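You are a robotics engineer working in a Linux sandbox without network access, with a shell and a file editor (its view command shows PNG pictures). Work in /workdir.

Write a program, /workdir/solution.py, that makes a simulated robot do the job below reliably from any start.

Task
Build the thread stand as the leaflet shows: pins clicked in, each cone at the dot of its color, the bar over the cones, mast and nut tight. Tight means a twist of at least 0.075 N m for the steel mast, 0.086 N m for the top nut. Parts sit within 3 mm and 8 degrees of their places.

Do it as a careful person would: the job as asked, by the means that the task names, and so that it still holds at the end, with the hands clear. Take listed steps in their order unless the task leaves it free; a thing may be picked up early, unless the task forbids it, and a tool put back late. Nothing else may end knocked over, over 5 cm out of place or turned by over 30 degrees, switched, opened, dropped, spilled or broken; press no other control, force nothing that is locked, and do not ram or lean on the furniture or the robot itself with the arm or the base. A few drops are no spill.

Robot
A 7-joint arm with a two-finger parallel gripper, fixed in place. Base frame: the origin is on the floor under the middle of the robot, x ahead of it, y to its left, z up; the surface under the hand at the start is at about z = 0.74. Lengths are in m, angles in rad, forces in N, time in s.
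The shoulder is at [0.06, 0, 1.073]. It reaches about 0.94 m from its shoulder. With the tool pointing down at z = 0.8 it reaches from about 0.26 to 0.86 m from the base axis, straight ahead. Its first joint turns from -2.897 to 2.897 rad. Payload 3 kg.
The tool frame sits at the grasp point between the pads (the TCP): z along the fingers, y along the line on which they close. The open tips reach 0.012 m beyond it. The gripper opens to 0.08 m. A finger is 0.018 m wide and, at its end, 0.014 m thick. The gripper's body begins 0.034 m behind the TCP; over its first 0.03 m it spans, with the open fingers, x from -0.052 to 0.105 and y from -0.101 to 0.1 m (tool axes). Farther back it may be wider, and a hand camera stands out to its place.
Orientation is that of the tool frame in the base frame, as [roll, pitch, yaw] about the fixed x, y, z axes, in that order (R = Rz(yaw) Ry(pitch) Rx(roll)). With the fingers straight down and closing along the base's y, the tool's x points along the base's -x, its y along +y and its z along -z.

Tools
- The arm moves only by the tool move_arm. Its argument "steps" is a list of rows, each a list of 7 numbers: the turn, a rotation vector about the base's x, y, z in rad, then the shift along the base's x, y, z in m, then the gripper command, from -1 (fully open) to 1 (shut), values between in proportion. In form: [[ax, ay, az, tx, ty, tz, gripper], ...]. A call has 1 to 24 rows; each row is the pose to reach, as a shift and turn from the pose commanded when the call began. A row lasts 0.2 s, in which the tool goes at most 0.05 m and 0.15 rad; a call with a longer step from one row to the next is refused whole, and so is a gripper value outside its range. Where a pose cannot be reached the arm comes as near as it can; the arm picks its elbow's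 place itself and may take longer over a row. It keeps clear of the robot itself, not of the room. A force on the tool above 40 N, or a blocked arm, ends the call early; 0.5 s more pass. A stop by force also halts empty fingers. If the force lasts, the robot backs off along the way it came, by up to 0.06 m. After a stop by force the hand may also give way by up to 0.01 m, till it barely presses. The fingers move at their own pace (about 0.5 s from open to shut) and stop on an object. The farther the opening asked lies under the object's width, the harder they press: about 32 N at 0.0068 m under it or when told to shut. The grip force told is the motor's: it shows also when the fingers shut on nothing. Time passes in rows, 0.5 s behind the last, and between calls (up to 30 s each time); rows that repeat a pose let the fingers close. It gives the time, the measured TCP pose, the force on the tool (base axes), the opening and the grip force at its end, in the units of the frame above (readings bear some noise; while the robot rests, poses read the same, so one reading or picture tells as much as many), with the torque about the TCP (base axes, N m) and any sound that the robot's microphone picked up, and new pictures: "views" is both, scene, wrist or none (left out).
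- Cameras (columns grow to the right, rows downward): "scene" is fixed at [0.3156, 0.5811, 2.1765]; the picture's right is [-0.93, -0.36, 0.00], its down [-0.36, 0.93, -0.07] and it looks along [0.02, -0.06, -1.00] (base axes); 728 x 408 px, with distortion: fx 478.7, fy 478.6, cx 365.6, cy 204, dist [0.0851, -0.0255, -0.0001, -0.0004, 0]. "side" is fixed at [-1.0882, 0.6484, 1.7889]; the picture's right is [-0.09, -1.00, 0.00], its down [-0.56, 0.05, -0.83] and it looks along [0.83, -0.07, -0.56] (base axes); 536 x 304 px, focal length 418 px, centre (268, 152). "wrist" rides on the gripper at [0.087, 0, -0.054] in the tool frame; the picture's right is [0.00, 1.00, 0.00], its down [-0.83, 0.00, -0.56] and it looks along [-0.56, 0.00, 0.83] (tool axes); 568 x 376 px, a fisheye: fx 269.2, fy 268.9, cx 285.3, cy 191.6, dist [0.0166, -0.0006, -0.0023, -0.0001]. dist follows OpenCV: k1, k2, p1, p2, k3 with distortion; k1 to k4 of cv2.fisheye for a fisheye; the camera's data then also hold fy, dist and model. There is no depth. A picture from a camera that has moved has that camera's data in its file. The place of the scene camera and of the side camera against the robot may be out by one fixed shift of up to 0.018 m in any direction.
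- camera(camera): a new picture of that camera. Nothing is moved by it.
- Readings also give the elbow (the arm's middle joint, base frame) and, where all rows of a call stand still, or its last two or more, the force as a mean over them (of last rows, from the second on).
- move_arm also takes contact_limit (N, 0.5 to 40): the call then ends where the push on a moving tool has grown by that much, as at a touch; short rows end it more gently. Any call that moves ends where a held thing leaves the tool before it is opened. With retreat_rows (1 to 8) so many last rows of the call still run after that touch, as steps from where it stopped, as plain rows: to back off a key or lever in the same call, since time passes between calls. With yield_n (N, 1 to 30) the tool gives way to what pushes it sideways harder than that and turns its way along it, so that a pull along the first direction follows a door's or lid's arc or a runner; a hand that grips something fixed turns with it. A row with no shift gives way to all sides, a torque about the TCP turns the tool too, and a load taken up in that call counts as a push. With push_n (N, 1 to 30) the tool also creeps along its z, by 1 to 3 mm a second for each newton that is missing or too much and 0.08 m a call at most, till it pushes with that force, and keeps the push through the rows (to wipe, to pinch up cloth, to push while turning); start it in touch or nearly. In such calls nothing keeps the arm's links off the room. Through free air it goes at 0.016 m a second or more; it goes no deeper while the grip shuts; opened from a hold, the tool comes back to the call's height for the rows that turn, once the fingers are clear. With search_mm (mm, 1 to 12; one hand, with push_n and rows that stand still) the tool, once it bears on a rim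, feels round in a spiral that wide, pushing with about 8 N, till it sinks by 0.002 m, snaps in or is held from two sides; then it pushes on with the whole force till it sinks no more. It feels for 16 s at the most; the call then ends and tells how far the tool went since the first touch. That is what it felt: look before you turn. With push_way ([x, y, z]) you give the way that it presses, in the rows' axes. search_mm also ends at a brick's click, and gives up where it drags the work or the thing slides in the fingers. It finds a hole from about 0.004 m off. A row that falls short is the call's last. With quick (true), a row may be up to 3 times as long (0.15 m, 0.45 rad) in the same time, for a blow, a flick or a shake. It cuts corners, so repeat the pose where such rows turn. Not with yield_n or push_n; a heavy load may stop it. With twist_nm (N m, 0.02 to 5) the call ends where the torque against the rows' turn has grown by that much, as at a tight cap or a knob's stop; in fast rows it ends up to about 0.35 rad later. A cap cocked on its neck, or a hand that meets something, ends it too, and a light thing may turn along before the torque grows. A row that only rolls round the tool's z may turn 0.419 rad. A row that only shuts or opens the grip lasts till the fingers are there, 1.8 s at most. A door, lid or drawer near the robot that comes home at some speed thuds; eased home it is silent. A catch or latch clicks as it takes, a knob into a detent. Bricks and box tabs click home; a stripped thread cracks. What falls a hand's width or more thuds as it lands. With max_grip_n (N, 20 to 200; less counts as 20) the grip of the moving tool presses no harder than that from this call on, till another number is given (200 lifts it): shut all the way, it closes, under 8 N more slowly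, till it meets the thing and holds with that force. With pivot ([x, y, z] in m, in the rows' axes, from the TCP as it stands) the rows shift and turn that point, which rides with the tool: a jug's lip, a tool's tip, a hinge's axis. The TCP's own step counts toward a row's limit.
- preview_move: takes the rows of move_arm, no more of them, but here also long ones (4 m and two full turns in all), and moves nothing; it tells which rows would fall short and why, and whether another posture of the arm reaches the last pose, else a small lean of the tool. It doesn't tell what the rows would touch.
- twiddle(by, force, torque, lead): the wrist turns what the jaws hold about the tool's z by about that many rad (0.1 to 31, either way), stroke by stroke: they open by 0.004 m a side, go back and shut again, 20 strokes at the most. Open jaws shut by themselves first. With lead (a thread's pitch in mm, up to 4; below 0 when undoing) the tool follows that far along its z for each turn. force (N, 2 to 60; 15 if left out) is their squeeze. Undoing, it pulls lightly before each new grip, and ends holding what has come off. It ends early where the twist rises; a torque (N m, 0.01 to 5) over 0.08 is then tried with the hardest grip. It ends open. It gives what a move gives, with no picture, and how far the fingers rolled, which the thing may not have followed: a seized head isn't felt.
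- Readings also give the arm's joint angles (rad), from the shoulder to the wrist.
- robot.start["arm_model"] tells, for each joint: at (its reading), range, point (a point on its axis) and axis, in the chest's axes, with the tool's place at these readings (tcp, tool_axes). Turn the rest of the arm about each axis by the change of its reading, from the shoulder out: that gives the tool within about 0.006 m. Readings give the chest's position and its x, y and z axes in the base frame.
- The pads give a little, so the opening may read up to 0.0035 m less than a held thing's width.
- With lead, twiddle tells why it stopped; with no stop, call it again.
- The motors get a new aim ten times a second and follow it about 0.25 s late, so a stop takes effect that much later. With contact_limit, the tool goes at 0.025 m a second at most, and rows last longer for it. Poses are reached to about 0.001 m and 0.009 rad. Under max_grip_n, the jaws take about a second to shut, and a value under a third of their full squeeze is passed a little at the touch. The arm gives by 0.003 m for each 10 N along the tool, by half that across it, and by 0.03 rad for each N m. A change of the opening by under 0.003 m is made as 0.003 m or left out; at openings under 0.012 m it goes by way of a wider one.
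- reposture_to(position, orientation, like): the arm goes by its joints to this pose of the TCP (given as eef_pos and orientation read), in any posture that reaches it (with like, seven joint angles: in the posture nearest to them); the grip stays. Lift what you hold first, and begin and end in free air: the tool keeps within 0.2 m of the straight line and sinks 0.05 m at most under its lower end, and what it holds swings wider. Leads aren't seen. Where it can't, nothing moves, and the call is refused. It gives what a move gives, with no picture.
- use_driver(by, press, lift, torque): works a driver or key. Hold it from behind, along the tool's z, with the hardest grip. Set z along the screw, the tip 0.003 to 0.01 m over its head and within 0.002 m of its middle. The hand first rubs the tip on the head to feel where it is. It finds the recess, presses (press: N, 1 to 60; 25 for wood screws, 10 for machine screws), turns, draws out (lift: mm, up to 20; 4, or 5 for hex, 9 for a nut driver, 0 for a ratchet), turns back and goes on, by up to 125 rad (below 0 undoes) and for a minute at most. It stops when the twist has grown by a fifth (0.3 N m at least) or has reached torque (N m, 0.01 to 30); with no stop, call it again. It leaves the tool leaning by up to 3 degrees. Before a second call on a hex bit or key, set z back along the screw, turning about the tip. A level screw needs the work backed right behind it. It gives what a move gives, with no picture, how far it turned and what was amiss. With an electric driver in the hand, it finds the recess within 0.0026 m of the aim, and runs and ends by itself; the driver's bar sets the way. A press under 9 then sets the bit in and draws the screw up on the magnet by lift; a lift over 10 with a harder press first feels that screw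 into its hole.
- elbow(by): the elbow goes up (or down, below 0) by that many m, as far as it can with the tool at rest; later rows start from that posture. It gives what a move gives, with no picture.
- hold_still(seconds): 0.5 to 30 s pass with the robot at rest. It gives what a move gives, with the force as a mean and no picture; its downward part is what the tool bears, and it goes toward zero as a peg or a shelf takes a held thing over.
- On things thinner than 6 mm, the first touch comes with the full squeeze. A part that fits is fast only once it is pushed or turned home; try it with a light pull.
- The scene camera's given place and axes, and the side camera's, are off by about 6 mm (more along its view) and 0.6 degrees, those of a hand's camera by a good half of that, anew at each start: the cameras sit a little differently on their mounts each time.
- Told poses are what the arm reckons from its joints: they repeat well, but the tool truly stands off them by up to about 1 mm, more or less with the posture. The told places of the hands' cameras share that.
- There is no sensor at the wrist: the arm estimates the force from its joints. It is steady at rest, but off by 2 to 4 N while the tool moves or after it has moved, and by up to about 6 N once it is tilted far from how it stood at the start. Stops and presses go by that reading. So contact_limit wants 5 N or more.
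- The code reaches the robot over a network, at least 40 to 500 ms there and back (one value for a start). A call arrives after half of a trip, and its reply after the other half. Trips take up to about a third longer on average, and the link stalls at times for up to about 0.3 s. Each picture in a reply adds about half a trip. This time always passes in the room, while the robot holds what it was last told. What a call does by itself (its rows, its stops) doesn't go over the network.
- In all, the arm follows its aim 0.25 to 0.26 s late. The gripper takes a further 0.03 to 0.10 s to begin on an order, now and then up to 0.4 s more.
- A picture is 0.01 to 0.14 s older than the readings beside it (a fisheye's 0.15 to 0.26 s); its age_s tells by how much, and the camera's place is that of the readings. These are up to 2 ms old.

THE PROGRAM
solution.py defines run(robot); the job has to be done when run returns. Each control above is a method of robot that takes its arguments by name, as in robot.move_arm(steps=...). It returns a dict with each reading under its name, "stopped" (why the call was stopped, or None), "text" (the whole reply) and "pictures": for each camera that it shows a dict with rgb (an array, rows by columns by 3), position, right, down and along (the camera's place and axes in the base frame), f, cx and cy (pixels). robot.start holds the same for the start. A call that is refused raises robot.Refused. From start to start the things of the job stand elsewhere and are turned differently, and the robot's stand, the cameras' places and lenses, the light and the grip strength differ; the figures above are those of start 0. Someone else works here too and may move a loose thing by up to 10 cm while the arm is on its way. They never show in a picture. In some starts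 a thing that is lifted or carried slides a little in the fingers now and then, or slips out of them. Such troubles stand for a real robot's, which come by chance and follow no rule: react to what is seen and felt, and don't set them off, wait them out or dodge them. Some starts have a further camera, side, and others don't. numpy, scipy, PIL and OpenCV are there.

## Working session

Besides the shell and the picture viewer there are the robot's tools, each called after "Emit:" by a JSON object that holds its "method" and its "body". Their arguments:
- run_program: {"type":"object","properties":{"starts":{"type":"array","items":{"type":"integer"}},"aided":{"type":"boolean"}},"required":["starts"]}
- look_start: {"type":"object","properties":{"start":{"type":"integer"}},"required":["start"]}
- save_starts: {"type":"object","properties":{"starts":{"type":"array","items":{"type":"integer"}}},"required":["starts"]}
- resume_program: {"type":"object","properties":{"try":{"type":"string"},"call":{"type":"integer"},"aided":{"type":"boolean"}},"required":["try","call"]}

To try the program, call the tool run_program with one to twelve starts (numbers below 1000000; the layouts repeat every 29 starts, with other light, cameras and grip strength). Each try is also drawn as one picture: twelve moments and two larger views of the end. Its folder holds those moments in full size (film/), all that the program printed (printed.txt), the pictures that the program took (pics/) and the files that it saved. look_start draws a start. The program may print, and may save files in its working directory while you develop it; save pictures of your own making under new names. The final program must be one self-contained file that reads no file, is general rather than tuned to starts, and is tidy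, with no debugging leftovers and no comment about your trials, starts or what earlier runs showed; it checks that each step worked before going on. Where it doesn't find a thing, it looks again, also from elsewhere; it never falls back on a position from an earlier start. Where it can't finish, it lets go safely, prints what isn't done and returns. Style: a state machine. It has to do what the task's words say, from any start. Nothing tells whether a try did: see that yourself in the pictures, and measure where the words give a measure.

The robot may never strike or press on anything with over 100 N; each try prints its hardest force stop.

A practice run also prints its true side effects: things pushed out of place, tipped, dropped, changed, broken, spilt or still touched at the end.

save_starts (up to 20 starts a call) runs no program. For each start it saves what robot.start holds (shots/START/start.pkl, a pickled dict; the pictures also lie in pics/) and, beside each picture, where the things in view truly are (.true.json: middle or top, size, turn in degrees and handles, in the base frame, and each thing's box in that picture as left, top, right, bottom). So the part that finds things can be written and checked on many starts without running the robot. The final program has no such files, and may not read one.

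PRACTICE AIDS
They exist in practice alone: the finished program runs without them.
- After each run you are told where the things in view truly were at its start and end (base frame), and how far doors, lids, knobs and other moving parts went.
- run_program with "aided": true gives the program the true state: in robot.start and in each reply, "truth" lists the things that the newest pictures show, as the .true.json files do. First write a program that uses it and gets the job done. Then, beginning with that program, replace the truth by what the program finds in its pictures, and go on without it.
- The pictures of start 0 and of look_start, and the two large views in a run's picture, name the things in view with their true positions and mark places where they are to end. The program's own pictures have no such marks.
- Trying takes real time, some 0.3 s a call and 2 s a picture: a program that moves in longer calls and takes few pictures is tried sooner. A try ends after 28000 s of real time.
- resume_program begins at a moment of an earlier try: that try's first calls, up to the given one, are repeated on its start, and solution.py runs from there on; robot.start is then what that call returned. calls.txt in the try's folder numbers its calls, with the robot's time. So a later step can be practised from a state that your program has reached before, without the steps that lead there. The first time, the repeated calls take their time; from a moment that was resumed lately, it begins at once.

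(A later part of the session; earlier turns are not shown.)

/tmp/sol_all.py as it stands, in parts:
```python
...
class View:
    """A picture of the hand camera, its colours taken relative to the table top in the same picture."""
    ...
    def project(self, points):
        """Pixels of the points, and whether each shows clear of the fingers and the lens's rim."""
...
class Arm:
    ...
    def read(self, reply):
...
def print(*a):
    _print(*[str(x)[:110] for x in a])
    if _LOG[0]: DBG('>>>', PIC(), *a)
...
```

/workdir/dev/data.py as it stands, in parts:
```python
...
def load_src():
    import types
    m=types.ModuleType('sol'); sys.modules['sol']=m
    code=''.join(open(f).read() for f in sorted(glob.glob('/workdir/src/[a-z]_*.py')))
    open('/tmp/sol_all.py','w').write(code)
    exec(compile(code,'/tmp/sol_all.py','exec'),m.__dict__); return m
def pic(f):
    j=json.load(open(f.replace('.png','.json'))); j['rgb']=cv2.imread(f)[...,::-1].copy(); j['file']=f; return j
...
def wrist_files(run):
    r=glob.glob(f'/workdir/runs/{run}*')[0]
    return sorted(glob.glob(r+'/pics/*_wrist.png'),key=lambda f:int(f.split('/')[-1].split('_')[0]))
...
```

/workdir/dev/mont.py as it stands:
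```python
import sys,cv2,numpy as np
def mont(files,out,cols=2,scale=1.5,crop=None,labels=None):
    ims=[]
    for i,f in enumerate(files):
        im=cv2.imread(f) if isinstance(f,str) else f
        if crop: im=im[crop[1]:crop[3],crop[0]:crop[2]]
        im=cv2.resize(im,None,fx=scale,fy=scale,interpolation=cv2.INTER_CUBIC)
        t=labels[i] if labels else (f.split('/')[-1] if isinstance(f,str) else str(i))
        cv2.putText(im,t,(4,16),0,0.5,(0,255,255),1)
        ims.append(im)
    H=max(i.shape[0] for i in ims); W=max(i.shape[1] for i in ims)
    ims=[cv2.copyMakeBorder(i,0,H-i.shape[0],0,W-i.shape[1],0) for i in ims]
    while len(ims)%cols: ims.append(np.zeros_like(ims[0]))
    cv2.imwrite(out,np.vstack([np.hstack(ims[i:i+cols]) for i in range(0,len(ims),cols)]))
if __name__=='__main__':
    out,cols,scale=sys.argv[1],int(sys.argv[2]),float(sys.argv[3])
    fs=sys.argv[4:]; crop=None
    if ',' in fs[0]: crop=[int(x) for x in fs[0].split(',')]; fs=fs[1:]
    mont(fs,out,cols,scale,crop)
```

```bash
cd /workdir && cat src/b_view.py src/d_measure.py
```

```text
# ---------------------------------------------------------------- pictures

def log_colours(picture):
    """Three logarithms for each pixel: brightness, red over blue (warmth), red over green (redness)."""
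    red, green, blue = np.moveaxis(np.log(picture["rgb"].astype(np.float32) + 8), -1, 0)
    return np.dstack([(red + green + blue) / 3, red - blue, red - green])


def table_colour(picture, known=None):
    """The colour of the blue table top in this picture: the bluest large area, or the one nearest to known."""
    upper = slice(0, int(picture["cy"] + 0.25 * picture["f"]))
    peak = picture["rgb"][upper].max(-1)
    colours = log_colours(picture)[upper][(peak > 25) & (peak < 253)]
    if known is None:
        low, high = np.percentile(colours[:, 1], [5, 20])
        return np.median(colours[(colours[:, 1] >= low) & (colours[:, 1] <= high)], 0)
    alike = colours[np.abs(colours[:, 1:] - known[1:]).max(1) < 0.06]
    return np.median(alike, 0) if len(alike) > 2000 else known


class View:
    """A picture of the hand camera, its colours taken relative to the table top in the same picture."""

    def __init__(self, picture, mount, table, gap=0.0):
        self.picture = picture
        self.gap = gap              # the free width between the fingers
        self.colours = log_colours(picture) - table_colour(picture, table)
        self.remount(mount)

    def remount(self, mount):
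        """Applies the calibration: shift and turn in the camera's own axes."""
        p = self.picture
        told = np.array([p["right"], p["down"], p["along"]], float)
        self.position = np.asarray(p["position"], float) + mount[:3] @ told
        self.axes = Rotation.from_rotvec(mount[3:]).as_matrix() @ told

    def project(self, points):
        """Pixels of the points, and whether each shows clear of the fingers and the lens's rim."""
        p = self.picture
        x, y, z = np.moveaxis((points - self.position) @ self.axes.T, -1, 0)
        off_axis = np.maximum(np.hypot(x, y), 1e-9)
        angle = np.arctan2(off_axis, z)
        k, square = p["dist"], angle * angle
        scale = angle * (1 + square * (k[0] + square * (k[1] + square * (k[2] + square * k[3])))) / off_axis
        u, v = p["cx"] + p["f"] * x * scale, p["cy"] + p.get("fy", p["f"]) * y * scale
        rows, columns = self.colours.shape[:2]
        clear = (y < 0.23 * z) | ((y < 0.5 * z) & (np.abs(x) < 4 * self.gap * z))
        shows = (angle < 1.0) & clear & (u > 1) & (u < columns - 2) & (v > 1) & (v < rows - 2)
        return np.stack([u, v], -1), shows

    def sample(self, points):
        """Colours at the points; NaN where they don't show."""
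        pixels, shows = self.project(points)
        grid = pixels.reshape(-1, pixels.shape[-2], 2).astype(np.float32)
        colours = cv2.remap(self.colours, grid, None, cv2.INTER_LINEAR).reshape(*shows.shape, 3)
        colours[~shows] = np.nan
        return colours


def middle(stack):
    """Median over the first axis that skips NaN; NaN where there is nothing else."""
    ordered = np.sort(stack, 0)
    count = np.isfinite(stack).sum(0)[None]
    low = np.take_along_axis(ordered, np.maximum(count - 1, 0) // 2, 0)
    high = np.take_along_axis(ordered, np.minimum(count // 2, len(stack) - 1), 0)
    return (low[0] + high[0]) / 2


class Plan:
    """A level plane as the views show it together. What lies in the plane is sharp, the rest fades."""

    def __init__(self, views, z, cell=0.002):
        cameras = np.array([view.position[:2] for view in views])
        self.corner, self.cell = cameras.min(0) - 0.35, cell
        columns, rows = (np.arange(0, side, cell) for side in np.ptp(cameras, axis=0) + 0.7)
        points = lift(np.dstack(np.meshgrid(columns, rows)) + self.corner, z)
        stack = []
        for view in views:
            colours = view.sample(points)
            steep = np.linalg.norm(points[..., :2] - view.position[:2], axis=-1) < 1.05 * (view.position[2] - z)
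            colours[~steep] = np.nan
            stack.append(colours)
        colours = middle(np.array(stack))
        self.seen = np.isfinite(colours[..., 0])
        self.colours = np.nan_to_num(colours)

    def place(self, column, row):
        return self.corner + self.cell * np.array([column, row], float)


# ---------------------------------------------------------------- measuring them

BRIGHTNESS, REDNESS, ANY_COLOUR = np.array([1.0, 0, 0]), np.array([0, 0, 1.0]), np.ones(3)


def find_spot(view, xy, z, radius, reach, channels, least=0.3):
    """The middle of a round mark (a hole, a dot, an eyelet) within reach of xy, or None."""
    steps = np.linspace(-reach, reach, 2 * int(np.ceil(4 * reach / radius)) + 1)
    places = np.dstack(np.meshgrid(steps, steps)).reshape(-1, 1, 2) + xy
    inner = view.sample(lift(places + 0.7 * radius * circle(8), z)) * channels
    outer = view.sample(lift(places + 1.45 * radius * circle(8), z)) * channels
    step = inner - outer
    mean = step.mean(1, keepdims=True)
    contrast = np.sort((step * mean).sum(-1) / np.maximum(np.linalg.norm(mean, axis=-1), 1e-6), 1)[:, :3].mean(1)
    contrast = np.nan_to_num(contrast)
    if contrast.max() < least:
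        return None
    centre, spokes = places[contrast.argmax(), 0], circle(32)
    radii = radius * np.linspace(1.5, 0.4, 23)
    for _ in range(3):
        profile = view.sample(lift(centre + spokes[:, None] * radii[:, None], z)) * channels
        if not np.isfinite(profile).all():
            return None
        change = np.linalg.norm(profile - profile[:, :2].mean(1, keepdims=True), axis=-1)
        change /= np.maximum(change.max(1, keepdims=True), 1e-6)
        index = np.maximum((change > 0.5).argmax(1), 1)
        before, after = change[np.arange(32), index - 1], change[np.arange(32), index]
        edge = radii[index - 1] + (radii[1] - radii[0]) * (0.5 - before) / np.maximum(after - before, 1e-3)
        terms, weights = np.c_[spokes, np.ones(32)], np.ones(32)
        for _ in range(5):
            fit = np.linalg.lstsq(terms * weights[:, None], edge * weights, rcond=None)[0]
            error = np.abs(terms @ fit - edge)
            weights = 1 / np.sqrt(1 + (error / (0.1 * radius)) ** 2)
        centre = centre + fit[:2]
    is_round = 0.6 * radius < fit[2] < 1.35 * radius and np.percentile(error, 75) < 0.15 * radius
    return centre if is_round and np.abs(centre - xy).max() < reach + 0.3 * radius else None


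def measure_round(view, thing, reach=0.006):
    """Where a pad, holder, cone or nut stands, by its hole or, for the nut, by its outline."""
    if thing.kind == "nut":
        return find_spot(view, thing.xy, thing.foot + HEIGHT["nut"] / 2, RADIUS["nut"], reach, REDNESS, 0.15)
    hole = {"pad": 0.0058, "holder": 0.0049, "cone": 0.0067}[thing.kind]
    return find_spot(view, thing.xy, thing.top, hole, reach, BRIGHTNESS, 0.2)


def find_round(views, kind):
    """Round parts that stand on the table: those on which views from different places agree."""
    z = TABLE + SIGHT_HEIGHT[kind]
    seen = [(index, xy) for index, view in enumerate(views) for xy in sightings(view, kind)
            if faces(view, lift(xy, z))]
    found = []
    while seen:
        places = np.array([xy for _, xy in seen])
        close = np.linalg.norm(places[:, None] - places, axis=-1) < 0.007
        group = close[close.sum(1).argmax()]
        xy = np.median(places[group], 0)
        voters = {index for (index, _), member in zip(seen, group) if member}
        seen = [item for item in seen if np.linalg.norm(item[1] - xy) > 0.012]
        possible = sum(faces(view, lift(xy + 0.036 * circle(8), z)) for view in views)
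        spread = np.ptp([views[index].position for index in voters], axis=0).max()
        if len(voters) >= max(2, 0.4 * possible) and spread > 0.08:
            measured = [measure_round(views[index], Thing(kind, xy)) for index in voters]
            measured = np.array([place for place in measured if place is not None]).reshape(-1, 2)
            if len(measured) >= 2 and np.sort(np.linalg.norm(measured - np.median(measured, 0), axis=1))[1] < 0.002:
                found.append(Thing(kind, np.median(measured, 0)))
    return found


def fit_rigid(thing, marks):
    """The thing, shifted and turned so that its marks (own place, measured place) agree; or None."""
    while len(marks) >= 3:
        own, measured = (np.array(side) for side in zip(*marks))
        a, b = own - own.mean(0), measured - measured.mean(0)
        yaw = np.arctan2((a[:, 0] * b[:, 1] - a[:, 1] * b[:, 0]).sum(), (a * b).sum())
        fitted = Thing(thing.kind, measured.mean(0) - turn2(yaw) @ own.mean(0), yaw, thing.foot)
        errors = np.linalg.norm(fitted.at(*own.T) - measured, axis=1)
        if errors.max() < 0.0015:
            return fitted if np.ptp(own[:, 0]) > 0.1 else None
        marks = [mark for mark, error in zip(marks, errors) if error < errors.max()]
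    return None


def base_marks(view, base, reach, holes=STATIONS):
    """The colour dots and the open holes of the plate that the view shows."""
    wanted = [((x, DOT_OFFSET), 0.007, ANY_COLOUR) for x in STATIONS] + [((x, 0.0), 0.0035, BRIGHTNESS) for x in holes]
    marks = [(own, find_spot(view, base.at(*own), PLATE, radius, reach, channels)) for own, radius, channels in wanted]
    return [mark for mark in marks if mark[1] is not None]


def bar_marks(view, bar, reach):
    marks = [((x, 0.0), find_spot(view, bar.at(x), bar.top, 0.005, reach, BRIGHTNESS)) for x in STATIONS]
    return [mark for mark in marks if mark[1] is not None]


def orient_base(views, base):
    """The base, turned so that its dots lie on the side where the views show them; or None."""
    options = [Thing("base", base.xy, base.yaw + turn) for turn in (0.0, np.pi)]
    counts = [sum(len(base_marks(view, option, 0.012, ())) for view in views) for option in options]
    return options[int(np.argmax(counts))] if max(counts) >= 3 + 2 * min(counts) else None


def calibrate(views, base, mount):
    """How the camera sits on the hand, and where the base is, from the plate's marks in all views."""
    for reach in (0.014, 0.003):
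        marks = [(view, base_marks(view, base, reach)) for view in views]
        marks = [(view, np.array([own for own, _ in found]),
                  view.project(lift([xy for _, xy in found], PLATE))[0]) for view, found in marks if len(found) >= 3]
        if len(marks) < 4:
            return None

        def errors(x):
            plate = Thing("base", x[6:8], x[8])
            parts = [x[:3] / 0.02, x[3:6] / 0.05]
            for view, own, pixels in marks:
                view.remount(x[:6])
                parts.append((view.project(lift(plate.at(*own.T), PLATE))[0] - pixels).ravel())
            return np.concatenate(parts)

        result = least_squares(errors, np.r_[mount, base.xy, base.yaw], loss="soft_l1", f_scale=0.4, x_scale=0.001)
        mount, base = result.x[:6], Thing("base", result.x[6:8], result.x[8])
        for view in views:
            view.remount(mount)
    return (mount, base) if np.median(np.abs(result.fun)) < 0.6 else None


def rod_evidence(views, places, radius, low, high):
    """How well the two edges of an upright rod at each place show, from 0 to 1, over the views."""
    heights = np.linspace(low, high, 9)[:, None, None]
    offsets = np.array([-radius - 0.0015, -radius + 0.0015, radius - 0.0015, radius + 0.0015])[:, None, None]
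    total, weights = 0.0, 1e-6
    for view in views:
        way = places - view.position[:2]
        distance = np.linalg.norm(way, axis=-1)
        across = way[:, ::-1] * [-1, 1] / np.maximum(distance, 1e-6)[:, None]
        colours = view.sample(lift(np.broadcast_to(places + offsets * across, (9, 4, len(places), 2)), heights))
        steps = np.linalg.norm((colours[:, [0, 3]] - colours[:, [1, 2]]) * [1.0, 2.0, 1.0], axis=-1)
        edges = np.tanh(steps / 0.5)
        shown = np.isfinite(edges).all(1)
        sides = np.where(shown[:, None], edges, 0.0).sum(0) / np.maximum(shown.sum(0), 1)
        weight = shown.mean(0) * ramp(distance / (view.position[2] - low), 0.15, 0.35)
        total, weights = total + weight * np.sqrt(sides[0] * sides[1]), weights + weight
    return total / weights


def find_rod(views, xy, radius, low, high, reach=0.005):
    """An upright rod within reach of xy, from views that see it from different sides, and its evidence."""
    steps = np.arange(-reach, reach + 1e-6, 0.0005)
    places = np.dstack(np.meshgrid(steps, steps)).reshape(-1, 2) + xy
    evidence = rod_evidence(views, places, radius, low, high)
    weights = np.maximum(evidence - 0.85 * evidence.max(), 1e-9)
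    weights *= np.linalg.norm(places - places[evidence.argmax()], axis=1) < 0.003
    return weights @ places / weights.sum(), evidence.max()


# A rod's radius, and the heights between which it shows best
ROD_IN_RACK = {"pin": (RADIUS["pin"], RACK + 0.008, RACK + 0.052),
               "mast": (RADIUS["mast"], RACK + 0.075, RACK + 0.165)}


def find_rods(views, rack, has_mast):
    """The rack, placed more closely by the rods that stand in it, and those rods."""
    cell, half_length, half_width = 0.001, 0.12, 0.035
    along, across = np.meshgrid(np.arange(-half_length, half_length, cell), np.arange(-half_width, half_width, cell))
    places = rack.at(along, across).reshape(-1, 2)
    views = [view for view in views if faces(view, lift(rack.xy, RACK))]
    slots = [("pin", x) for x in RACK_PINS] + [("mast", RACK_MAST)] * has_mast
    maps = {kind: rod_evidence(views, places, *ROD_IN_RACK[kind]).reshape(along.shape) for kind in ROD_IN_RACK}
    shifts, turns = np.arange(-0.016, 0.0161, cell), np.radians(np.arange(-8, 8.1, 0.5))
    dx, dy, turn = np.meshgrid(shifts, shifts, np.r_[turns, turns + np.pi])
    score = -np.hypot(dx, dy)
    for kind, x in slots:
        column = np.round((dx + x * np.cos(turn) + half_length) / cell).astype(int)
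        row = np.round((dy + x * np.sin(turn) + half_width) / cell).astype(int)
        score += maps[kind][row, column] ** 2
    best = np.unravel_index(score.argmax(), score.shape)
    rack = Thing("rack", rack.at(dx[best], dy[best]), rack.yaw + turn[best])
    rods = []
    for kind, x in slots:
        xy, evidence = find_rod(views, rack.at(x), *ROD_IN_RACK[kind], reach=0.003)
        if evidence > 0.4:
            rods.append(Thing(kind, xy, rack.yaw, TABLE + 0.006))
    return rack, rods


def yarn_colour(views, cone):
    samples = []
    for view in views:
        slant = np.linalg.norm(cone.xy - view.position[:2]) / (view.position[2] - cone.top)
        if 0.3 < slant < 1.2:
            samples.extend(view.sample(lift(np.tile(cone.xy, (5, 1)), cone.foot + np.linspace(0.03, 0.06, 5))))
    return middle(np.array(samples)) if samples else np.full(3, np.nan)


def plate_colour(views, base, along, across):
    points = lift(base.at(along, across) + 0.003 * circle(8), PLATE)
    return middle(np.concatenate([view.sample(points) for view in views]))


def colour_gap(yarn, dot):
    """How unlike a cone's yarn and a dot are, by hue; both are given relative to the white plate."""
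    if not np.linalg.norm(yarn[1:]) > 0.3:
        return np.pi
    return abs(wrap(np.arctan2(yarn[2], yarn[1]) - np.arctan2(dot[2], dot[1])))


def find_felt(views, known):
    """A pad that does not lie flat on the table: the reddest disc apart from the known things, or None."""
    best, found = 0.6, None
    for z in np.arange(TABLE + 0.008, RACK + 0.012, 0.006):
        plan = Plan(views, z)
        red = ramp(plan.colours[..., 2], 0.45, 0.7).astype(np.float32)
        for thing in known:
            centre = np.round((thing.xy - plan.corner) / plan.cell).astype(int)
            cv2.circle(red, centre.tolist(), round(RADIUS[thing.kind] / plan.cell), 0.0, -1)
        disc = cv2.getStructuringElement(cv2.MORPH_ELLIPSE, (25, 25)).astype(np.float32)
        _, score, _, (column, row) = cv2.minMaxLoc(cv2.filter2D(red, -1, disc / disc.sum()))
        if score > best:
            best, found = score, Thing("pad", plan.place(column, row), foot=max(z - HEIGHT["pad"], TABLE + 0.004))
    return found
```

```bash
cd /workdir && ls; ls runs 2>/dev/null | tail -20; cat dev/data.py | head -60; cat src/z_debug.py
```

```text
dev
old_src
pics
runs
shots
solution.py
src
start0
tab.py
tab2.py
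v
017_start12
018_start12
019_start0
019_start11
019_start19
019_start25
019_start27
019_start28
019_start3
019_start4
020_start28
021_start3
022_start4
023_start17
024_start0
024_start11
024_start2
024_start9
025_start11
026_start11
import sys,glob,json,pickle,cv2,numpy as np
sys.path.insert(0,'/workdir/dev')
from mont import mont
def load_src():
    import types
    m=types.ModuleType('sol'); sys.modules['sol']=m
    code=''.join(open(f).read() for f in sorted(glob.glob('/workdir/src/[a-z]_*.py')))
    open('/tmp/sol_all.py','w').write(code)
    exec(compile(code,'/tmp/sol_all.py','exec'),m.__dict__); return m
def pic(f):
    j=json.load(open(f.replace('.png','.json'))); j['rgb']=cv2.imread(f)[...,::-1].copy(); j['file']=f; return j
def pics(run,cam='wrist'):
    return [pic(f) for f in sorted(glob.glob(f'/workdir/runs/{run}/pics/*_{cam}.png'))]
def truth(start):
    T={}
    for f in glob.glob(f'/workdir/shots/{start%29}/pics/*.true.json'):
        j=json.load(open(f)); j=j if isinstance(j,list) else j.get('things',j)
        for t in j: T[(t['name'],tuple(t['centre']))]=t
    return list(T.values())
def tobgr(c):
    L,a,b=np.moveaxis(c,-1,0); r=L+(a+b)/3; 
    im=np.exp(np.dstack([r-a,r-b,r]))*np.array([170,150,125])
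    return np.nan_to_num(im).clip(0,255).astype(np.uint8)
def wrist_files(run):
    r=glob.glob(f'/workdir/runs/{run}*')[0]
    return sorted(glob.glob(r+'/pics/*_wrist.png'),key=lambda f:int(f.split('/')[-1].split('_')[0]))
def replay(S,run,n=None,survey=True):
    """Builder after explore+survey from a run's pictures"""
    import re
    r=glob.glob(f'/workdir/runs/{run}*')[0]; st=int(r.split('start')[-1])
    if n is None: n=int(re.search(r'views (\d+)',open((glob.glob(r+'/debug.txt')+[r+'/printed.txt'])[0]).read()).group(1))
    class R: pass
    F=wrist_files(run); rb=R(); rb.start=pickle.load(open(f'/workdir/shots/{st%29}/start.pkl','rb')); rb.start['pictures']['wrist']=pic(F[0]); B=S.Builder(rb)
    P=[pic(f) for f in F[1:n+1]]; B.table=np.median([S.table_colour(p) for p in P[:6]],0)
    V=[S.View(p,B.mount,B.table) for p in P]
    B.mount,B.base=S.calibrate(V,B.find_base(V),np.zeros(6))
    B.white=S.plate_colour(V,B.base,0.09,0.03); B.dots={x:S.plate_colour(V,B.base,x,-0.04)-B.white for x in S.STATIONS}; B.views=V; B.V=V
    B.get=lambda i:S.View(pic(F[i]),B.mount,B.table)
    if survey: B.survey()
    return B
def checkpoints(S,run):
    from resume import states
    return [(n,name,S._load(blob),p) for n,name,blob,p in states(run)]


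_N = [0, 0]
np.set_printoptions(precision=2, suppress=True, linewidth=200)
_LOG = [None]
def DBG(*a):
    t = ' '.join(str(round(float(x), 4) if isinstance(x, (float, np.floating)) else x) for x in a).replace('np.float64', '').replace('array', '')
    if _LOG[0]: _LOG[0].write(t + '\n'); _LOG[0].flush()
    else: _print(t)
import builtins
_print = builtins.print
def print(*a):
    _print(*[str(x)[:110] for x in a])
    if _LOG[0]: DBG('>>>', PIC(), *a)
def PIC(): return f'c{_N[0]}/p{_N[1]}'
def SWIVEL(b):
    q = b.arm.reply['joint angles']; pose = b.arm.pose; po = b.planner.posture(pose)
    if po is None: return 'unreach'
    line = unit(po.wrist - b.planner.shoulder); e = np.array(b.arm.reply['elbow']) - b.planner.shoulder
    up = unit(UP - line * line[2]); return 'swivel %.0f' % np.degrees(np.arctan2(e @ np.cross(up, line), e @ up))
class _Counting:
    def __init__(s, r): s.r = r; s.start = r.start; s.Refused = getattr(r, 'Refused', Exception)
    def __getattr__(s, n):
        f = getattr(s.r, n)
        def g(**k):
            _N[0] += 1
            o = f(**k)
            _N[1] += 'wrist' in (o.get('pictures') or {})
            if 'out of reach' in o['text'] and n != 'elbow': DBG('   !!', _N[0], n, 'out of reach', o['joint angles'])
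            if 'left the tool' in o['text'] and 'contact_limit' in k: DBG('   !!', _N[0], n, 'left tool in touch move')
            if _N[0] >= _UNTIL: raise _Stop()
            if o.get('heard') and o['heard'] != 'snap' or o.get('stopped') and 'contact_limit' not in k and 'push_n' not in k and n == 'move_arm': DBG('   !!', _N[0], n, o.get('heard'), o.get('stopped'))
            for t in o.get('truth') or []:
                if t['name'] in ('spool pin',):
                    key = (round(t['centre'][0] / 0.02), round(t['centre'][1] / 0.02)); val = (t['centre'][2], round(t['tilt']))
                    if _TR.get(key) != val: _TR[key] = val; DBG('   **', PIC(), t['name'], t['centre'], t['tilt'], t.get('foot_top_z'))
            return o
        return g
_TR = {}
import pickle, sys, types, io, base64, zlib
_CL = [Scene, Thing, Pose, Load, Job, Planner, Arm, Builder, State]
class _P(pickle.Pickler):
    def persistent_id(s, o):
        if isinstance(o, type) and o in _CL: return o.__name__
        if isinstance(o, State): return 'State.' + o.name
        if isinstance(o, (_Counting, View)): return 'None'
    def reducer_override(s, o):
        if type(o) in _CL and not isinstance(o, State):
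            d = dict(o.__dict__)
            if type(o) is Arm: d['reply'] = {k: v for k, v in d['reply'].items() if k != 'pictures'}
            return (object.__new__, (type(o),), d)
        return NotImplemented
class _U(pickle.Unpickler):
    def persistent_load(s, p): return eval(p)
def _dump(o):
    f = io.BytesIO(); _P(f).dump(o); return f.getvalue()
def _load(b): return _U(io.BytesIO(b)).load()
def CHECKPOINT(b, state):
    if _LOG[0]:
        with open('states.pkl', 'ab') as f: pickle.dump((_N[0], state.name, _dump(b), _N[1]), f)
_RESUME = None
_UNTIL = 1e9
class _Stop(Exception): pass
def run(robot):
    try: _run(robot)
    except _Stop: pass
def _run(robot):
    _LOG[0] = open('debug.txt', 'w')
    r = _Counting(robot)
    if _RESUME is None:
        return Builder(r).run()
    n, name, blob, p = pickle.loads(zlib.decompress(base64.b64decode(_RESUME)))
    b = _load(blob); b.arm.robot = r; b.arm.reply = robot.start; _N[0] = n
    if 'EXPERIMENT' in globals(): return EXPERIMENT(b)
    b.run(State[name])

def SURVEYED(b):
    c = b.scene
    DBG('survey', PIC(), *[f"{t.kind[:4]}({t.xy[0]:.3f},{t.xy[1]:.3f}" + (f",{np.degrees(t.yaw):.0f})" if t.yaw else f",z{t.foot:.3f})" if t.foot > 0.741 else ")") for t in c.things()[:3] + c.loose])
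def CHOSEN(b, merit):
    j = b.job; az = b.planner.polar
    DBG(f'== {j.thing.kind} {j.station} from {j.thing.xy.round(3)} r {az(j.thing.xy)[0]:.2f} tilt {np.degrees(j.pick.tilt):.0f} merit {merit:.2f} rel {np.degrees(wrap(j.pick.yaw - az(j.thing.xy)[1])):.0f} -> {np.degrees(wrap(j.place.yaw - az(j.place.position)[1])):.0f}', j.place.position[:2] if j.station is None else '')
```

```bash
cd /workdir && cat src/f_arm.py; sed -n 325,365p src/h_build.py
```

```text
# ---------------------------------------------------------------- moving the arm

class Arm:
    """Moves the tool to absolute poses, by keeping track of the pose last commanded."""

    FELL_SHORT = "the arm fell short"

    def __init__(self, robot):
        self.robot = robot
        self.opening = 0.08
        self.sounds = ""
        self.read(robot.start)
        self.aim_at_reading()

    def read(self, reply):
        self.reply = reply
        self.position = np.array(reply["eef_pos"], float)
        self.axes = Rotation.from_euler("xyz", reply["orientation"]).as_matrix()
        self.width = reply["gripper_width"]
        self.joints = np.array(reply["joint angles"], float)
        self.sounds += str(reply.get("heard") or "")
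        return reply

    def aim_at_reading(self):
        self.aim, self.aim_axes = self.position, self.axes

    def astray(self):
        turn = Rotation.from_matrix(self.aim_axes @ self.axes.T).magnitude()
        return "out of reach" in self.reply["text"] or np.linalg.norm(self.aim - self.position) > 0.02 or turn > 0.08

    @property
    def pose(self):
        x, y, _ = self.axes.T
        yaw = np.arctan2(-y[0], y[1])
        return Pose(self.position, yaw, np.arctan2(-x[2], -x[:2] @ heading(yaw)))

    def run(self, frames, step=0.04, views="none", **options):
        """Goes through the frames (position, axes) in rows of at most step. Returns why it stopped early, or None."""
        path = [(self.aim, self.aim_axes)]
        for position, axes in frames:
            start, start_axes = path[-1]
            turn = Rotation.from_matrix(axes @ start_axes.T).as_rotvec()
            count = max(1, int(np.ceil(max(np.linalg.norm(position - start) / step, np.linalg.norm(turn) / 0.14))))
            path += [(start + share * (position - start), Rotation.from_rotvec(share * turn).as_matrix() @ start_axes)
                     for share in np.arange(1, count + 1) / count]
        for first in range(1, len(path), 21):
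            part = path[first:first + 21]
            rows = [[*Rotation.from_matrix(axes @ self.aim_axes.T).as_rotvec(), *(position - self.aim),
                     1 - self.opening / 0.04] for position, axes in part]
            shown = views if first + 21 >= len(path) else "none"
            reply = self.read(self.robot.move_arm(steps=np.array(rows).tolist(), views=shown, **options))
            self.aim, self.aim_axes = part[-1]
            stopped = reply["stopped"] or ("push_n" not in options and self.astray() and self.FELL_SHORT)
            if stopped == self.FELL_SHORT: DBG('   ** short', PIC(), (self.aim - self.position) * 1e3, Rotation.from_matrix(self.aim_axes @ self.axes.T).as_rotvec(), len(rows), reply['text'][:150].replace('\n', ' '))
            if stopped or "push_n" in options:
                self.aim_at_reading()
            if stopped:
                return stopped
        return None

    def line(self, position=None, axes=None, rest=0, **options):
        """Goes straight to a position and turns to the axes, then rests for so many rows."""
        frame = (self.aim if position is None else position, self.aim_axes if axes is None else axes)
        return self.run([frame] * (1 + rest), **options)

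    def shift(self, dz, **options):
        """Goes up or down by dz."""
        return self.line(self.aim + dz * UP, **options)

    def withdraw(self):
        """Lifts the open hand a little, which also lets go of any push that the arm still kept up."""
        self.shift(0.018, step=0.01, rest=2)
        self.aim_at_reading()

    def follow(self, legs, **options):
        """Follows a route's legs, with a short halt at each corner."""
        frames = []
        for leg in legs:
            last = frames[-1] if frames else (self.aim, self.aim_axes)
            if len(leg) > 1 or np.linalg.norm(leg[0].position - last[0]) > 0.002:
                poses = [leg[0], *leg[1:-1:2], leg[-1], leg[-1]]
                frames += [(pose.position, pose.axes) for pose in poses]
        goal = legs[-1][-1]
        return self.run(frames + [(goal.position, goal.axes)] * 2, **options)

    def set_jaws(self, opening, rest=2, **options):
        """Felt gives way in jerks, each of which ends the call, so the order is repeated till it is carried out."""
        self.opening = opening
        for _ in range(4):
            if not self.line(rest=rest, **options):
                break

    def steer(self, point, target, axes, heights, **options):
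        """Lowers a point of the tool (in its frame) over the target, through the heights.

        The joints stick a little, so each step takes up what the readings show is still amiss. The force
        estimate jumps at times, so a stop counts only when it comes again at the same step.
        """
        for index, z in enumerate(heights):
            gain = 1.0 if index == 0 else 0.8
            for _ in range(2):
                turn = Rotation.from_matrix(axes @ self.axes.T).as_rotvec() * (gain if index < 2 else 0.0)
                turned = Rotation.from_rotvec(turn).as_matrix()
                error = lift(target, z) - (self.position + turned @ self.axes @ point)
                stopped = self.line(self.aim + error * [gain, gain, 1.0], turned @ self.aim_axes,
                                    step=0.015, rest=1, **options)
                if not stopped:
                    break
                DBG('   ** steer', index, PIC(), self.reply['ft_force'], stopped[:90])
            if stopped:
                return stopped
        return None

    def turn_about(self, xy, angle, **options):
        """Swings the tool round the upright line through xy."""
        centre = lift(xy, 0.0)
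        turns = Rotation.from_rotvec(np.outer(np.linspace(0, angle, int(abs(angle) / 0.12) + 2)[1:], UP)).as_matrix()
        return self.run([(centre + turn @ (self.aim - centre), turn @ self.aim_axes) for turn in turns], **options)

    def twiddle(self, by, pitch):
        """Screws what the jaws hold. Returns how far the fingers rolled, and whether it came tight."""
        reply = self.read(self.robot.twiddle(by=by, force=15, torque=TIGHT, lead=pitch * np.sign(by)))
        self.aim_at_reading()
        self.opening = self.width
        return abs(reply["fingers rolled"]), "torque asked for" in (reply["stopped"] or "")

    def raise_elbow(self):
        self.read(self.robot.elbow(by=0.3))

    def twisted(self):
        """Whether the upper arm has wound itself far from its plain posture."""
        return abs(self.joints[2]) > 1.05

    def straighten(self, pose):
        """Goes by the joints to a pose that faces away from the robot, in the plain posture."""
        orientation = Rotation.from_matrix(pose.axes).as_euler("xyz")
        try:
            self.read(self.robot.reposture_to(position=pose.position.tolist(), orientation=orientation.tolist(),
                                              like=[float(pose.yaw), 0.2, 0.0, 1.6, 0.0, 1.3, 0.0]))
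        except self.robot.Refused:
            DBG('   ** refused')
            self.raise_elbow()
        self.aim_at_reading()
            DBG('  touch', (arm.position - start.position) * 1e3, arm.reply['ft_force'], arm.reply['stopped'])
            if arm.position[2] < start.position[2] + 0.003:
                break
        arm.shift(-0.002, rest=1)
        DBG('  press', (arm.position - start.position) * 1e3, arm.reply['ft_force'])
        arm.line(arm.aim + end.position - start.position, step=0.005, contact_limit=20, views="wrist")
        DBG('  dragged', (arm.position - end.position) * 1e3, arm.reply['stopped'], arm.reply['ft_force'], PIC())
        arm.shift(0.03, step=0.01)
        self.setbacks += 1
        return State.RECOVER

    def inspect(self):
        """Looks whether the part and what stands round it are still there, and measures its place."""
        thing, grip = self.job.thing, self.job.pick
        self.arm.opening = HANDLING[thing.kind].opening
        is_rod = thing.kind in ROD_IN_RACK
        point = lift(thing.xy, np.mean(ROD_IN_RACK[thing.kind][1:]) if is_rod else thing.top)
        views = [self.look_from(self.viewpoint(point, grip, self.LOOK_HEIGHT, 0.35 if is_rod else 0.3, aside))
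                 for aside in ((0.09, -0.09) if is_rod else (0.0,))]
        self.scene.check(views[-1])
        self.arm.raise_elbow()
        if is_rod:
            xy, evidence = find_rod(views, thing.xy, *ROD_IN_RACK[thing.kind])
            DBG('  rod', round(evidence, 2))
            xy = xy if evidence > 0.35 else None
        elif thing.kind == "bar":
            bar = fit_rigid(thing, bar_marks(views[0], thing, 0.008))
            xy = bar and bar.xy
            if bar:
                self.job.pick = replace(grip, yaw=grip.yaw + wrap(bar.yaw - thing.yaw))
                thing.yaw = bar.yaw
        else:
            slant = 0.55 - 0.12 * (self.setbacks % 3)
            xy = measure_round(self.look_from(self.viewpoint(point, grip, thing.top + 0.06, slant)), thing)
        if xy is None:
            raise Setback(f"the {thing.kind} is no longer where it was")
        DBG('  seen', (xy - thing.xy) * 1e3)
        self.job.pick = replace(self.job.pick, position=grip.position + lift(xy - thing.xy, 0.0))
        thing.xy = xy
        return State.PICK
```

```bash
cd /workdir && for r in 023_start17 024_start9 024_start2 024_start11; do echo $r; grep -A9 "== pad" runs/$r/debug.txt | grep -E "== pad|grip|arrive|felt" | cut -c1-150; done; cat dev/pv.py
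```

```text
023_start17
== pad -0.055 from [0.07 0.5 ] r 0.50 tilt -8 merit 0.68 rel 32 -> 120 
== pad -0.055 from [0.07 0.5 ] r 0.50 tilt -8 merit 0.69 rel 32 -> 120 
  grip 0.049 2.8 c198/p88
  arrive c201/p90 0.049
== pad 0.055 from [0.14 0.66] r 0.67 tilt -4 merit 0.61 rel -23 -> -48 
  grip 0.0485 2.6 c224/p96
  arrive c227/p98 0.0485
== pad -0.125 from [0.46 0.53] r 0.66 tilt -12 merit 0.88 rel 27 -> 33 
  grip 0.0488 3.3 c247/p104
  arrive c249/p106 0.0488
== pad 0.125 from [0.52 0.46] r 0.65 tilt -20 merit 0.74 rel -45 -> -90 
  grip 0.049 3.3 c270/p112
  arrive c274/p114 0.049
024_start9
== pad -0.055 from [0.33 0.46] r 0.53 tilt -8 merit 0.67 rel -29 -> 131 
  grip 0.0487 2.5 c182/p69
  arrive c185/p71 0.0487
== pad 0.055 from [0.16 0.6 ] r 0.61 tilt 12 merit 0.60 rel -61 -> 52 
  grip 0.048 2.6 c206/p77
  arrive c209/p79 0.048
  felt [237 258] [235 259]
== pad -0.125 from [0.29 0.29] r 0.37 tilt -12 merit 0.91 rel 18 -> 34 
  grip 0.0471 2.5 c231/p86
  arrive c234/p88 0.0471
== pad 0.125 from [0.23 0.73] r 0.75 tilt 8 merit 0.81 rel -87 -> -32 
  grip 0.049 2.3 c256/p94
  arrive c259/p96 0.049
== pad 0.125 from [0.23 0.73] r 0.75 tilt 8 merit 0.82 rel -87 -> -32 
  grip 0.0484 2.8 c306/p120
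  arrive c309/p122 0.0484
  felt [248 273] [236 266]
== pad 0.125 from [0.23 0.73] r 0.75 tilt 8 merit 0.81 rel -87 -> -32 
  grip 0.049 2.4 c359/p148
  arrive c362/p150 0.049
024_start2
== pad -0.055 from [0.28 0.42] r 0.47 tilt -8 merit 0.71 rel 38 -> 131 
  grip 0.0483 2.0 c185/p69
  arrive c188/p71 0.0483
== pad 0.055 from [0.21 0.71] r 0.72 tilt 12 merit 0.65 rel 12 -> 52 
  grip 0.0486 2.1 c210/p77
  arrive c213/p79 0.0486
== pad -0.125 from [0.14 0.59] r 0.60 tilt 0 merit 0.95 rel 28 -> 45 
  grip 0.0477 2.2 c235/p85
  arrive c238/p87 0.0477
== pad 0.125 from [0.24 0.54] r 0.57 tilt 8 merit 0.85 rel 69 -> -32 
  grip 0.0477 2.7 c260/p94
  arrive c263/p96 0.0477
024_start11
== pad -0.055 from [0.2  0.49] r 0.51 tilt -8 merit 0.72 rel 35 -> 129 
  grip 0.0485 2.3 c178/p66
== pad -0.125 from [0.32 0.56] r 0.62 tilt 4 merit 0.88 rel -15 -> 43 
  grip 0.0486 2.2 c203/p74
  arrive c206/p76 0.0486
== pad 0.125 from [0.21 0.66] r 0.67 tilt 8 merit 0.85 rel -17 -> -35 
  grip 0.0485 3.4 c226/p82
  arrive c229/p84 0.0485
  felt [230 261] [229 262]
== pad None from [0.47 0.77] r 0.87 tilt -40 merit -0.75 rel 148 -> 147 [0.43 0.74]
== pad None from [0.46 0.77] r 0.86 tilt -30 merit 0.47 rel 167 -> 121 [0.29 0.6 ]
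  grip 0.0486 2.7 c283/p110
   ** short c306/p122 [-54.87 121.06  -1.  ] [ 0.  -0.   0.2] 10 time_s: 878.1 eef_pos: [0.7483, 0.2418, 1.121] orientation: [-3.138, -0.002, -2.817] 
== pad 0.055 from [0.29 0.6 ] r 0.64 tilt 12 merit 0.60 rel -49 -> 49 
  grip 0.0483 2.3 c326/p133
  arrive c329/p135 0.0483
  felt [234 254] [233 256]
# usage: pv.py run cols scale [crop] idx...   (idx = n-th wrist picture)
import sys,glob; sys.path.insert(0,'/workdir/dev')
from mont import mont
r=glob.glob(f'/workdir/runs/{sys.argv[1]}*')[0]; F=sorted(glob.glob(r+'/pics/*_wrist.png'),key=lambda f:int(f.split('/')[-1].split('_')[0]))
a=sys.argv[4:]; crop=None
if ',' in a[0]: crop=[int(x) for x in a[0].split(',')]; a=a[1:]
mont([F[int(i)] for i in a],'/workdir/v/a.png',int(sys.argv[2]),float(sys.argv[3]),crop,labels=a)
```

```bash
cd /workdir && python3 dev/pv.py 024_start9 3 0.8 69 71 72 94 96 97 120 122 123 148 150 151; sed -n '/== pad 0.125/,/== holder/p' runs/024_start9/debug.txt | cut -c1-160 | head -70
```

```text
== pad 0.125 from [0.23 0.73] r 0.75 tilt 8 merit 0.81 rel -87 -> -32 
  seen [-0.18  0.57]
  redness 0.5106 12
  there True c249/p93
  at [0.27 0.03 0.56] swivel -12
   !! 254 move_arm None stopped in row 3: the held thing left the tool; the commanded pose is now the measured one
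  grip 0.049 2.3 c256/p94
  base 4 [-0.54  0.28  0.54]
  arrive c259/p96 0.049
  base 1 [[0.6, 0.5]]
  felt [241 269] [235 265]
>>> c261/p97 carry: the pad has slid in the fingers
  over [-0.39  0.05  2.4 ] swivel -14
  lowered [-0.49 -0.05 -0.3 ]
survey c295/p116 base(0.539,0.339,-48) rack(0.359,0.592,134) leaf(0.719,0.480,310) bar(0.459,0.272,134) cone(0.561,0.090) cone(0.632,0.046) cone(0.757,0.047) co
== pad 0.125 from [0.23 0.73] r 0.75 tilt 8 merit 0.82 rel -87 -> -32 
  seen [-0.19 -0.04]
  redness 0.4934 12
  there True c300/p119
  at [ 0.15 -0.17 -0.34] swivel 3
  grip 0.0484 2.8 c306/p120
  base 4 [0.08 0.25 0.03]
  arrive c309/p122 0.0484
  base 1 [[0.3, 0.4]]
  felt [248 273] [236 266]
>>> c311/p123 carry: the pad has slid in the fingers
  over [ 0.57 -0.5   3.  ] swivel -0
  lowered [ 0.37 -0.5  -0.1 ]
survey c347/p144 base(0.539,0.339,-48) rack(0.357,0.593,134) leaf(0.721,0.477,310) bar(0.457,0.273,134) cone(0.561,0.090) cone(0.757,0.047) cone(0.753,0.326) co
== pad 0.125 from [0.23 0.73] r 0.75 tilt 8 merit 0.81 rel -87 -> -32 
  seen [ 0.37 -0.14]
  redness 0.4869 12
  there True c352/p147
  at [ 0.01  0.   -0.24] swivel 19
   !! 357 move_arm None stopped in row 3: the held thing left the tool; the commanded pose is now the measured one
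  grip 0.049 2.4 c359/p148
  base 4 [ 0.11  0.34 -0.05]
  arrive c362/p150 0.049
  base 1 [[0.2, 0.4]]
  felt [240 268] [236 265]
  over [0.08 0.16 2.2 ] swivel 17
  lowered [ -0.37   2.23 -40.5 ]
  base 4 [-0.19 -0.09 -0.01]
  sits [0.1  0.25]
  done c372/p152 1075.0 
== holder -0.055 from [0.29 0.4 ] r 0.47 tilt -8 merit 0.71 rel 40 -> 131 
```

View /workdir/v/a.png

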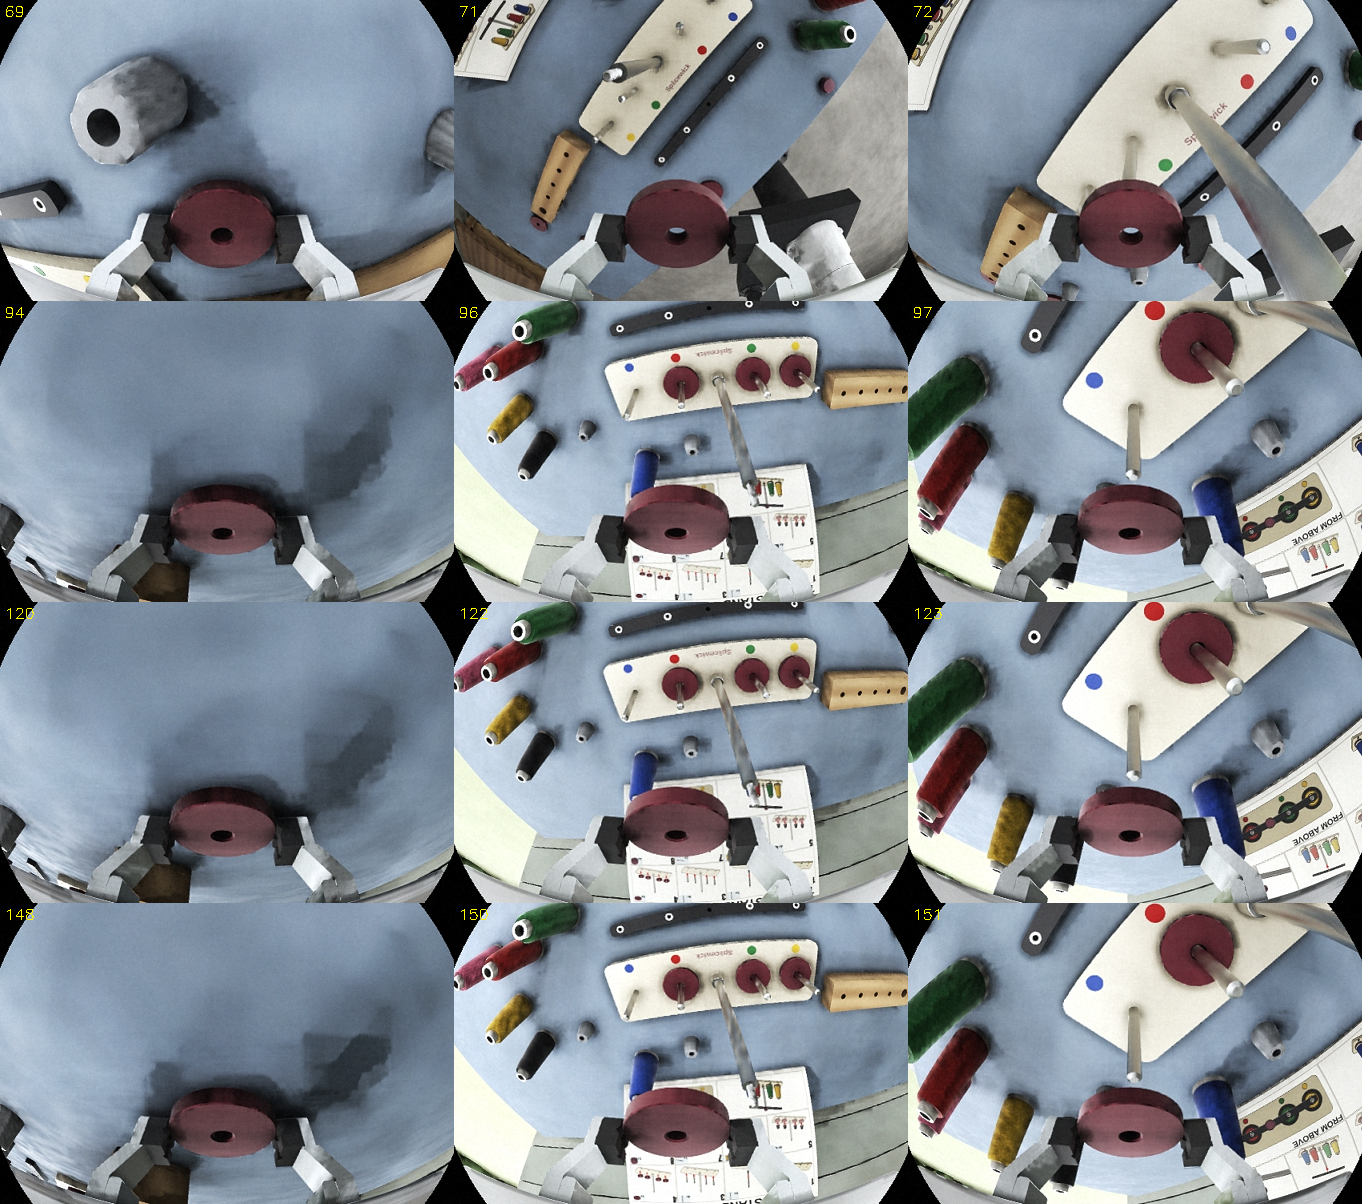

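```bash
cd /workdir && ls runs/022_start4 runs/022_start4/pics | head -20; cut -c1-150 runs/022_start4/debug.txt | head -50; ls runs/022_start4/pics | wc -l
```

```text
runs/022_start4:
calls.txt
debug.txt
film
film.png
pics
printed.txt
solution.py
states.pkl

runs/022_start4/pics:
280_wrist.json
280_wrist.png
288_wrist.json
288_wrist.png
289_wrist.json
289_wrist.png
291_wrist.json
291_wrist.png
293_wrist.json
  at [-0.02  0.38 -0.05] swivel 1
   !! 247 move_arm None stopped in row 2: the held thing left the tool; the commanded pose is now the measured one
  grip 0.0477 2.4 c249/p1
  base 2 None [[0.2, 0.2], [0.2, 0.1]]
  arrive c252/p3 0.0477
  base 2 None [[-0.1, -0.2], [-0.0, -0.3]]
  over [-0.73 -0.28  2.3 ] swivel 10
  lowered [-0.53 -0.28 -0.1 ] False
  base 2 None [[-0.1, 0.1], [-0.0, 0.0]]
  verify [-0.14 -0.06]
  done c262/p5 748.8
== holder -0.055 from [0.3  0.39] r 0.45 tilt -8 merit 0.56 rel -28 -> 119
14
```

```bash
cd /workdir && cat > /tmp/t1.py <<'EOF'
import sys,re; sys.path.insert(0,'/workdir/dev')
from data import *
S=load_src()
def patch(p,tilt,margin):
    # tool frame
    pos=np.array(p['position']); ax=np.array([p['right'],p['down'],p['along']])
    R=np.linalg.lstsq(S.CAMERA_AXES,ax,rcond=None)[0].T
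    tcp=pos-R@S.CAMERA_AT
    v=S.View(p,np.zeros(6),None,0.2)
    up=np.array([-np.sin(tilt),0,-np.cos(tilt)]); fw=np.cross([0,1,0],up)
    st=np.arange(-0.012-margin,0.012+margin+1e-6,0.0005)
    a,b=np.meshgrid(st,st)
    pts=tcp+(a[...,None]*fw+b[...,None]*np.array([0,1,0])-0.0055*up)@R.T
    px,_=v.project(pts)
    return cv2.remap(v.colours[...,0],px.astype(np.float32),None,cv2.INTER_LINEAR)
def norm(g):
    return np.minimum(g-np.median(g),0.15).astype(np.float32)
rows=[]
for run in ['023_start17','024_start9','024_start2','024_start11']:
    F=wrist_files(run); txt=open(f'/workdir/runs/{run}/debug.txt').read()
    for blk in txt.split('== ')[1:]:
        if not blk.startswith('pad'): continue
        g=re.search(r'grip .*/p(\d+)',blk); a=re.search(r'arrive c\d+/p(\d+)',blk); t=np.radians(float(re.search(r'tilt (-?\d+)',blk).group(1)))
        if not g or not a: continue
        A=norm(patch(pic(F[int(g.group(1))]),t,0)); out=[]; ims=[A]
        for k in (0,1):
            B=norm(patch(pic(F[int(a.group(1))+k]),t,0.005))
            m=cv2.matchTemplate(B,A,cv2.TM_CCOEFF_NORMED); _,s,_,l=cv2.minMaxLoc(m)
            out.append((round(s,2),(l[0]-10)/2,(l[1]-10)/2,round(float(m[10,10]),2))); ims.append(B[10:-10,10:-10])
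        print(run,round(np.degrees(t)),out); rows.append(np.vstack(ims))
im=np.hstack(rows); cv2.imwrite('/workdir/v/a.png',cv2.resize(np.clip(180+im*120,0,255).astype(np.uint8),None,fx=1.5,fy=1.5))
EOF
python3 /tmp/t1.py
```

```text
023_start17 -8 [(0.74, 2.5, 0.0, 0.61), (0.77, 2.5, 0.5, 0.63)]
023_start17 -4 [(0.89, 1.5, -0.5, 0.81), (0.89, 1.5, -0.5, 0.78)]
023_start17 -12 [(0.75, 2.5, 0.5, 0.6), (0.8, 3.0, -0.5, 0.63)]
023_start17 -20 [(0.52, 3.0, 0.5, 0.29), (0.69, 3.0, 0.5, 0.44)]
024_start9 -8 [(0.84, 2.5, 1.5, 0.59), (0.84, 2.5, 1.5, 0.57)]
024_start9 12 [(0.94, 0.0, 0.0, 0.94), (0.91, 0.0, 0.0, 0.91)]
024_start9 -12 [(0.72, 2.0, -0.5, 0.65), (0.75, 3.0, 0.0, 0.61)]
024_start9 8 [(0.94, 0.0, 0.0, 0.94), (0.97, 0.0, 0.0, 0.97)]
024_start9 8 [(0.94, -0.5, 0.0, 0.94), (0.98, 0.0, 0.0, 0.98)]
024_start9 8 [(0.93, -0.5, 0.0, 0.92), (0.99, 0.0, 0.0, 0.99)]
024_start2 -8 [(0.81, 2.0, 1.5, 0.66), (0.8, 2.0, 1.0, 0.67)]
024_start2 12 [(0.96, 0.0, 0.0, 0.96), (0.97, 0.0, 0.0, 0.97)]
024_start2 0 [(0.96, 0.5, -0.5, 0.94), (0.95, 0.5, 0.0, 0.93)]
024_start2 8 [(0.96, -0.5, -0.5, 0.94), (0.97, 0.0, -0.5, 0.94)]
024_start11 -8 [(0.8, 2.0, 0.5, 0.7), (0.77, 2.0, 0.5, 0.68)]
024_start11 4 [(0.95, 0.0, 0.0, 0.95), (0.92, 0.0, 0.0, 0.92)]
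024_start11 8 [(0.96, 0.0, 0.0, 0.96), (0.97, 0.0, 0.0, 0.97)]
024_start11 12 [(0.94, 0.0, 0.0, 0.94), (0.9, 0.0, 0.0, 0.9)]
```

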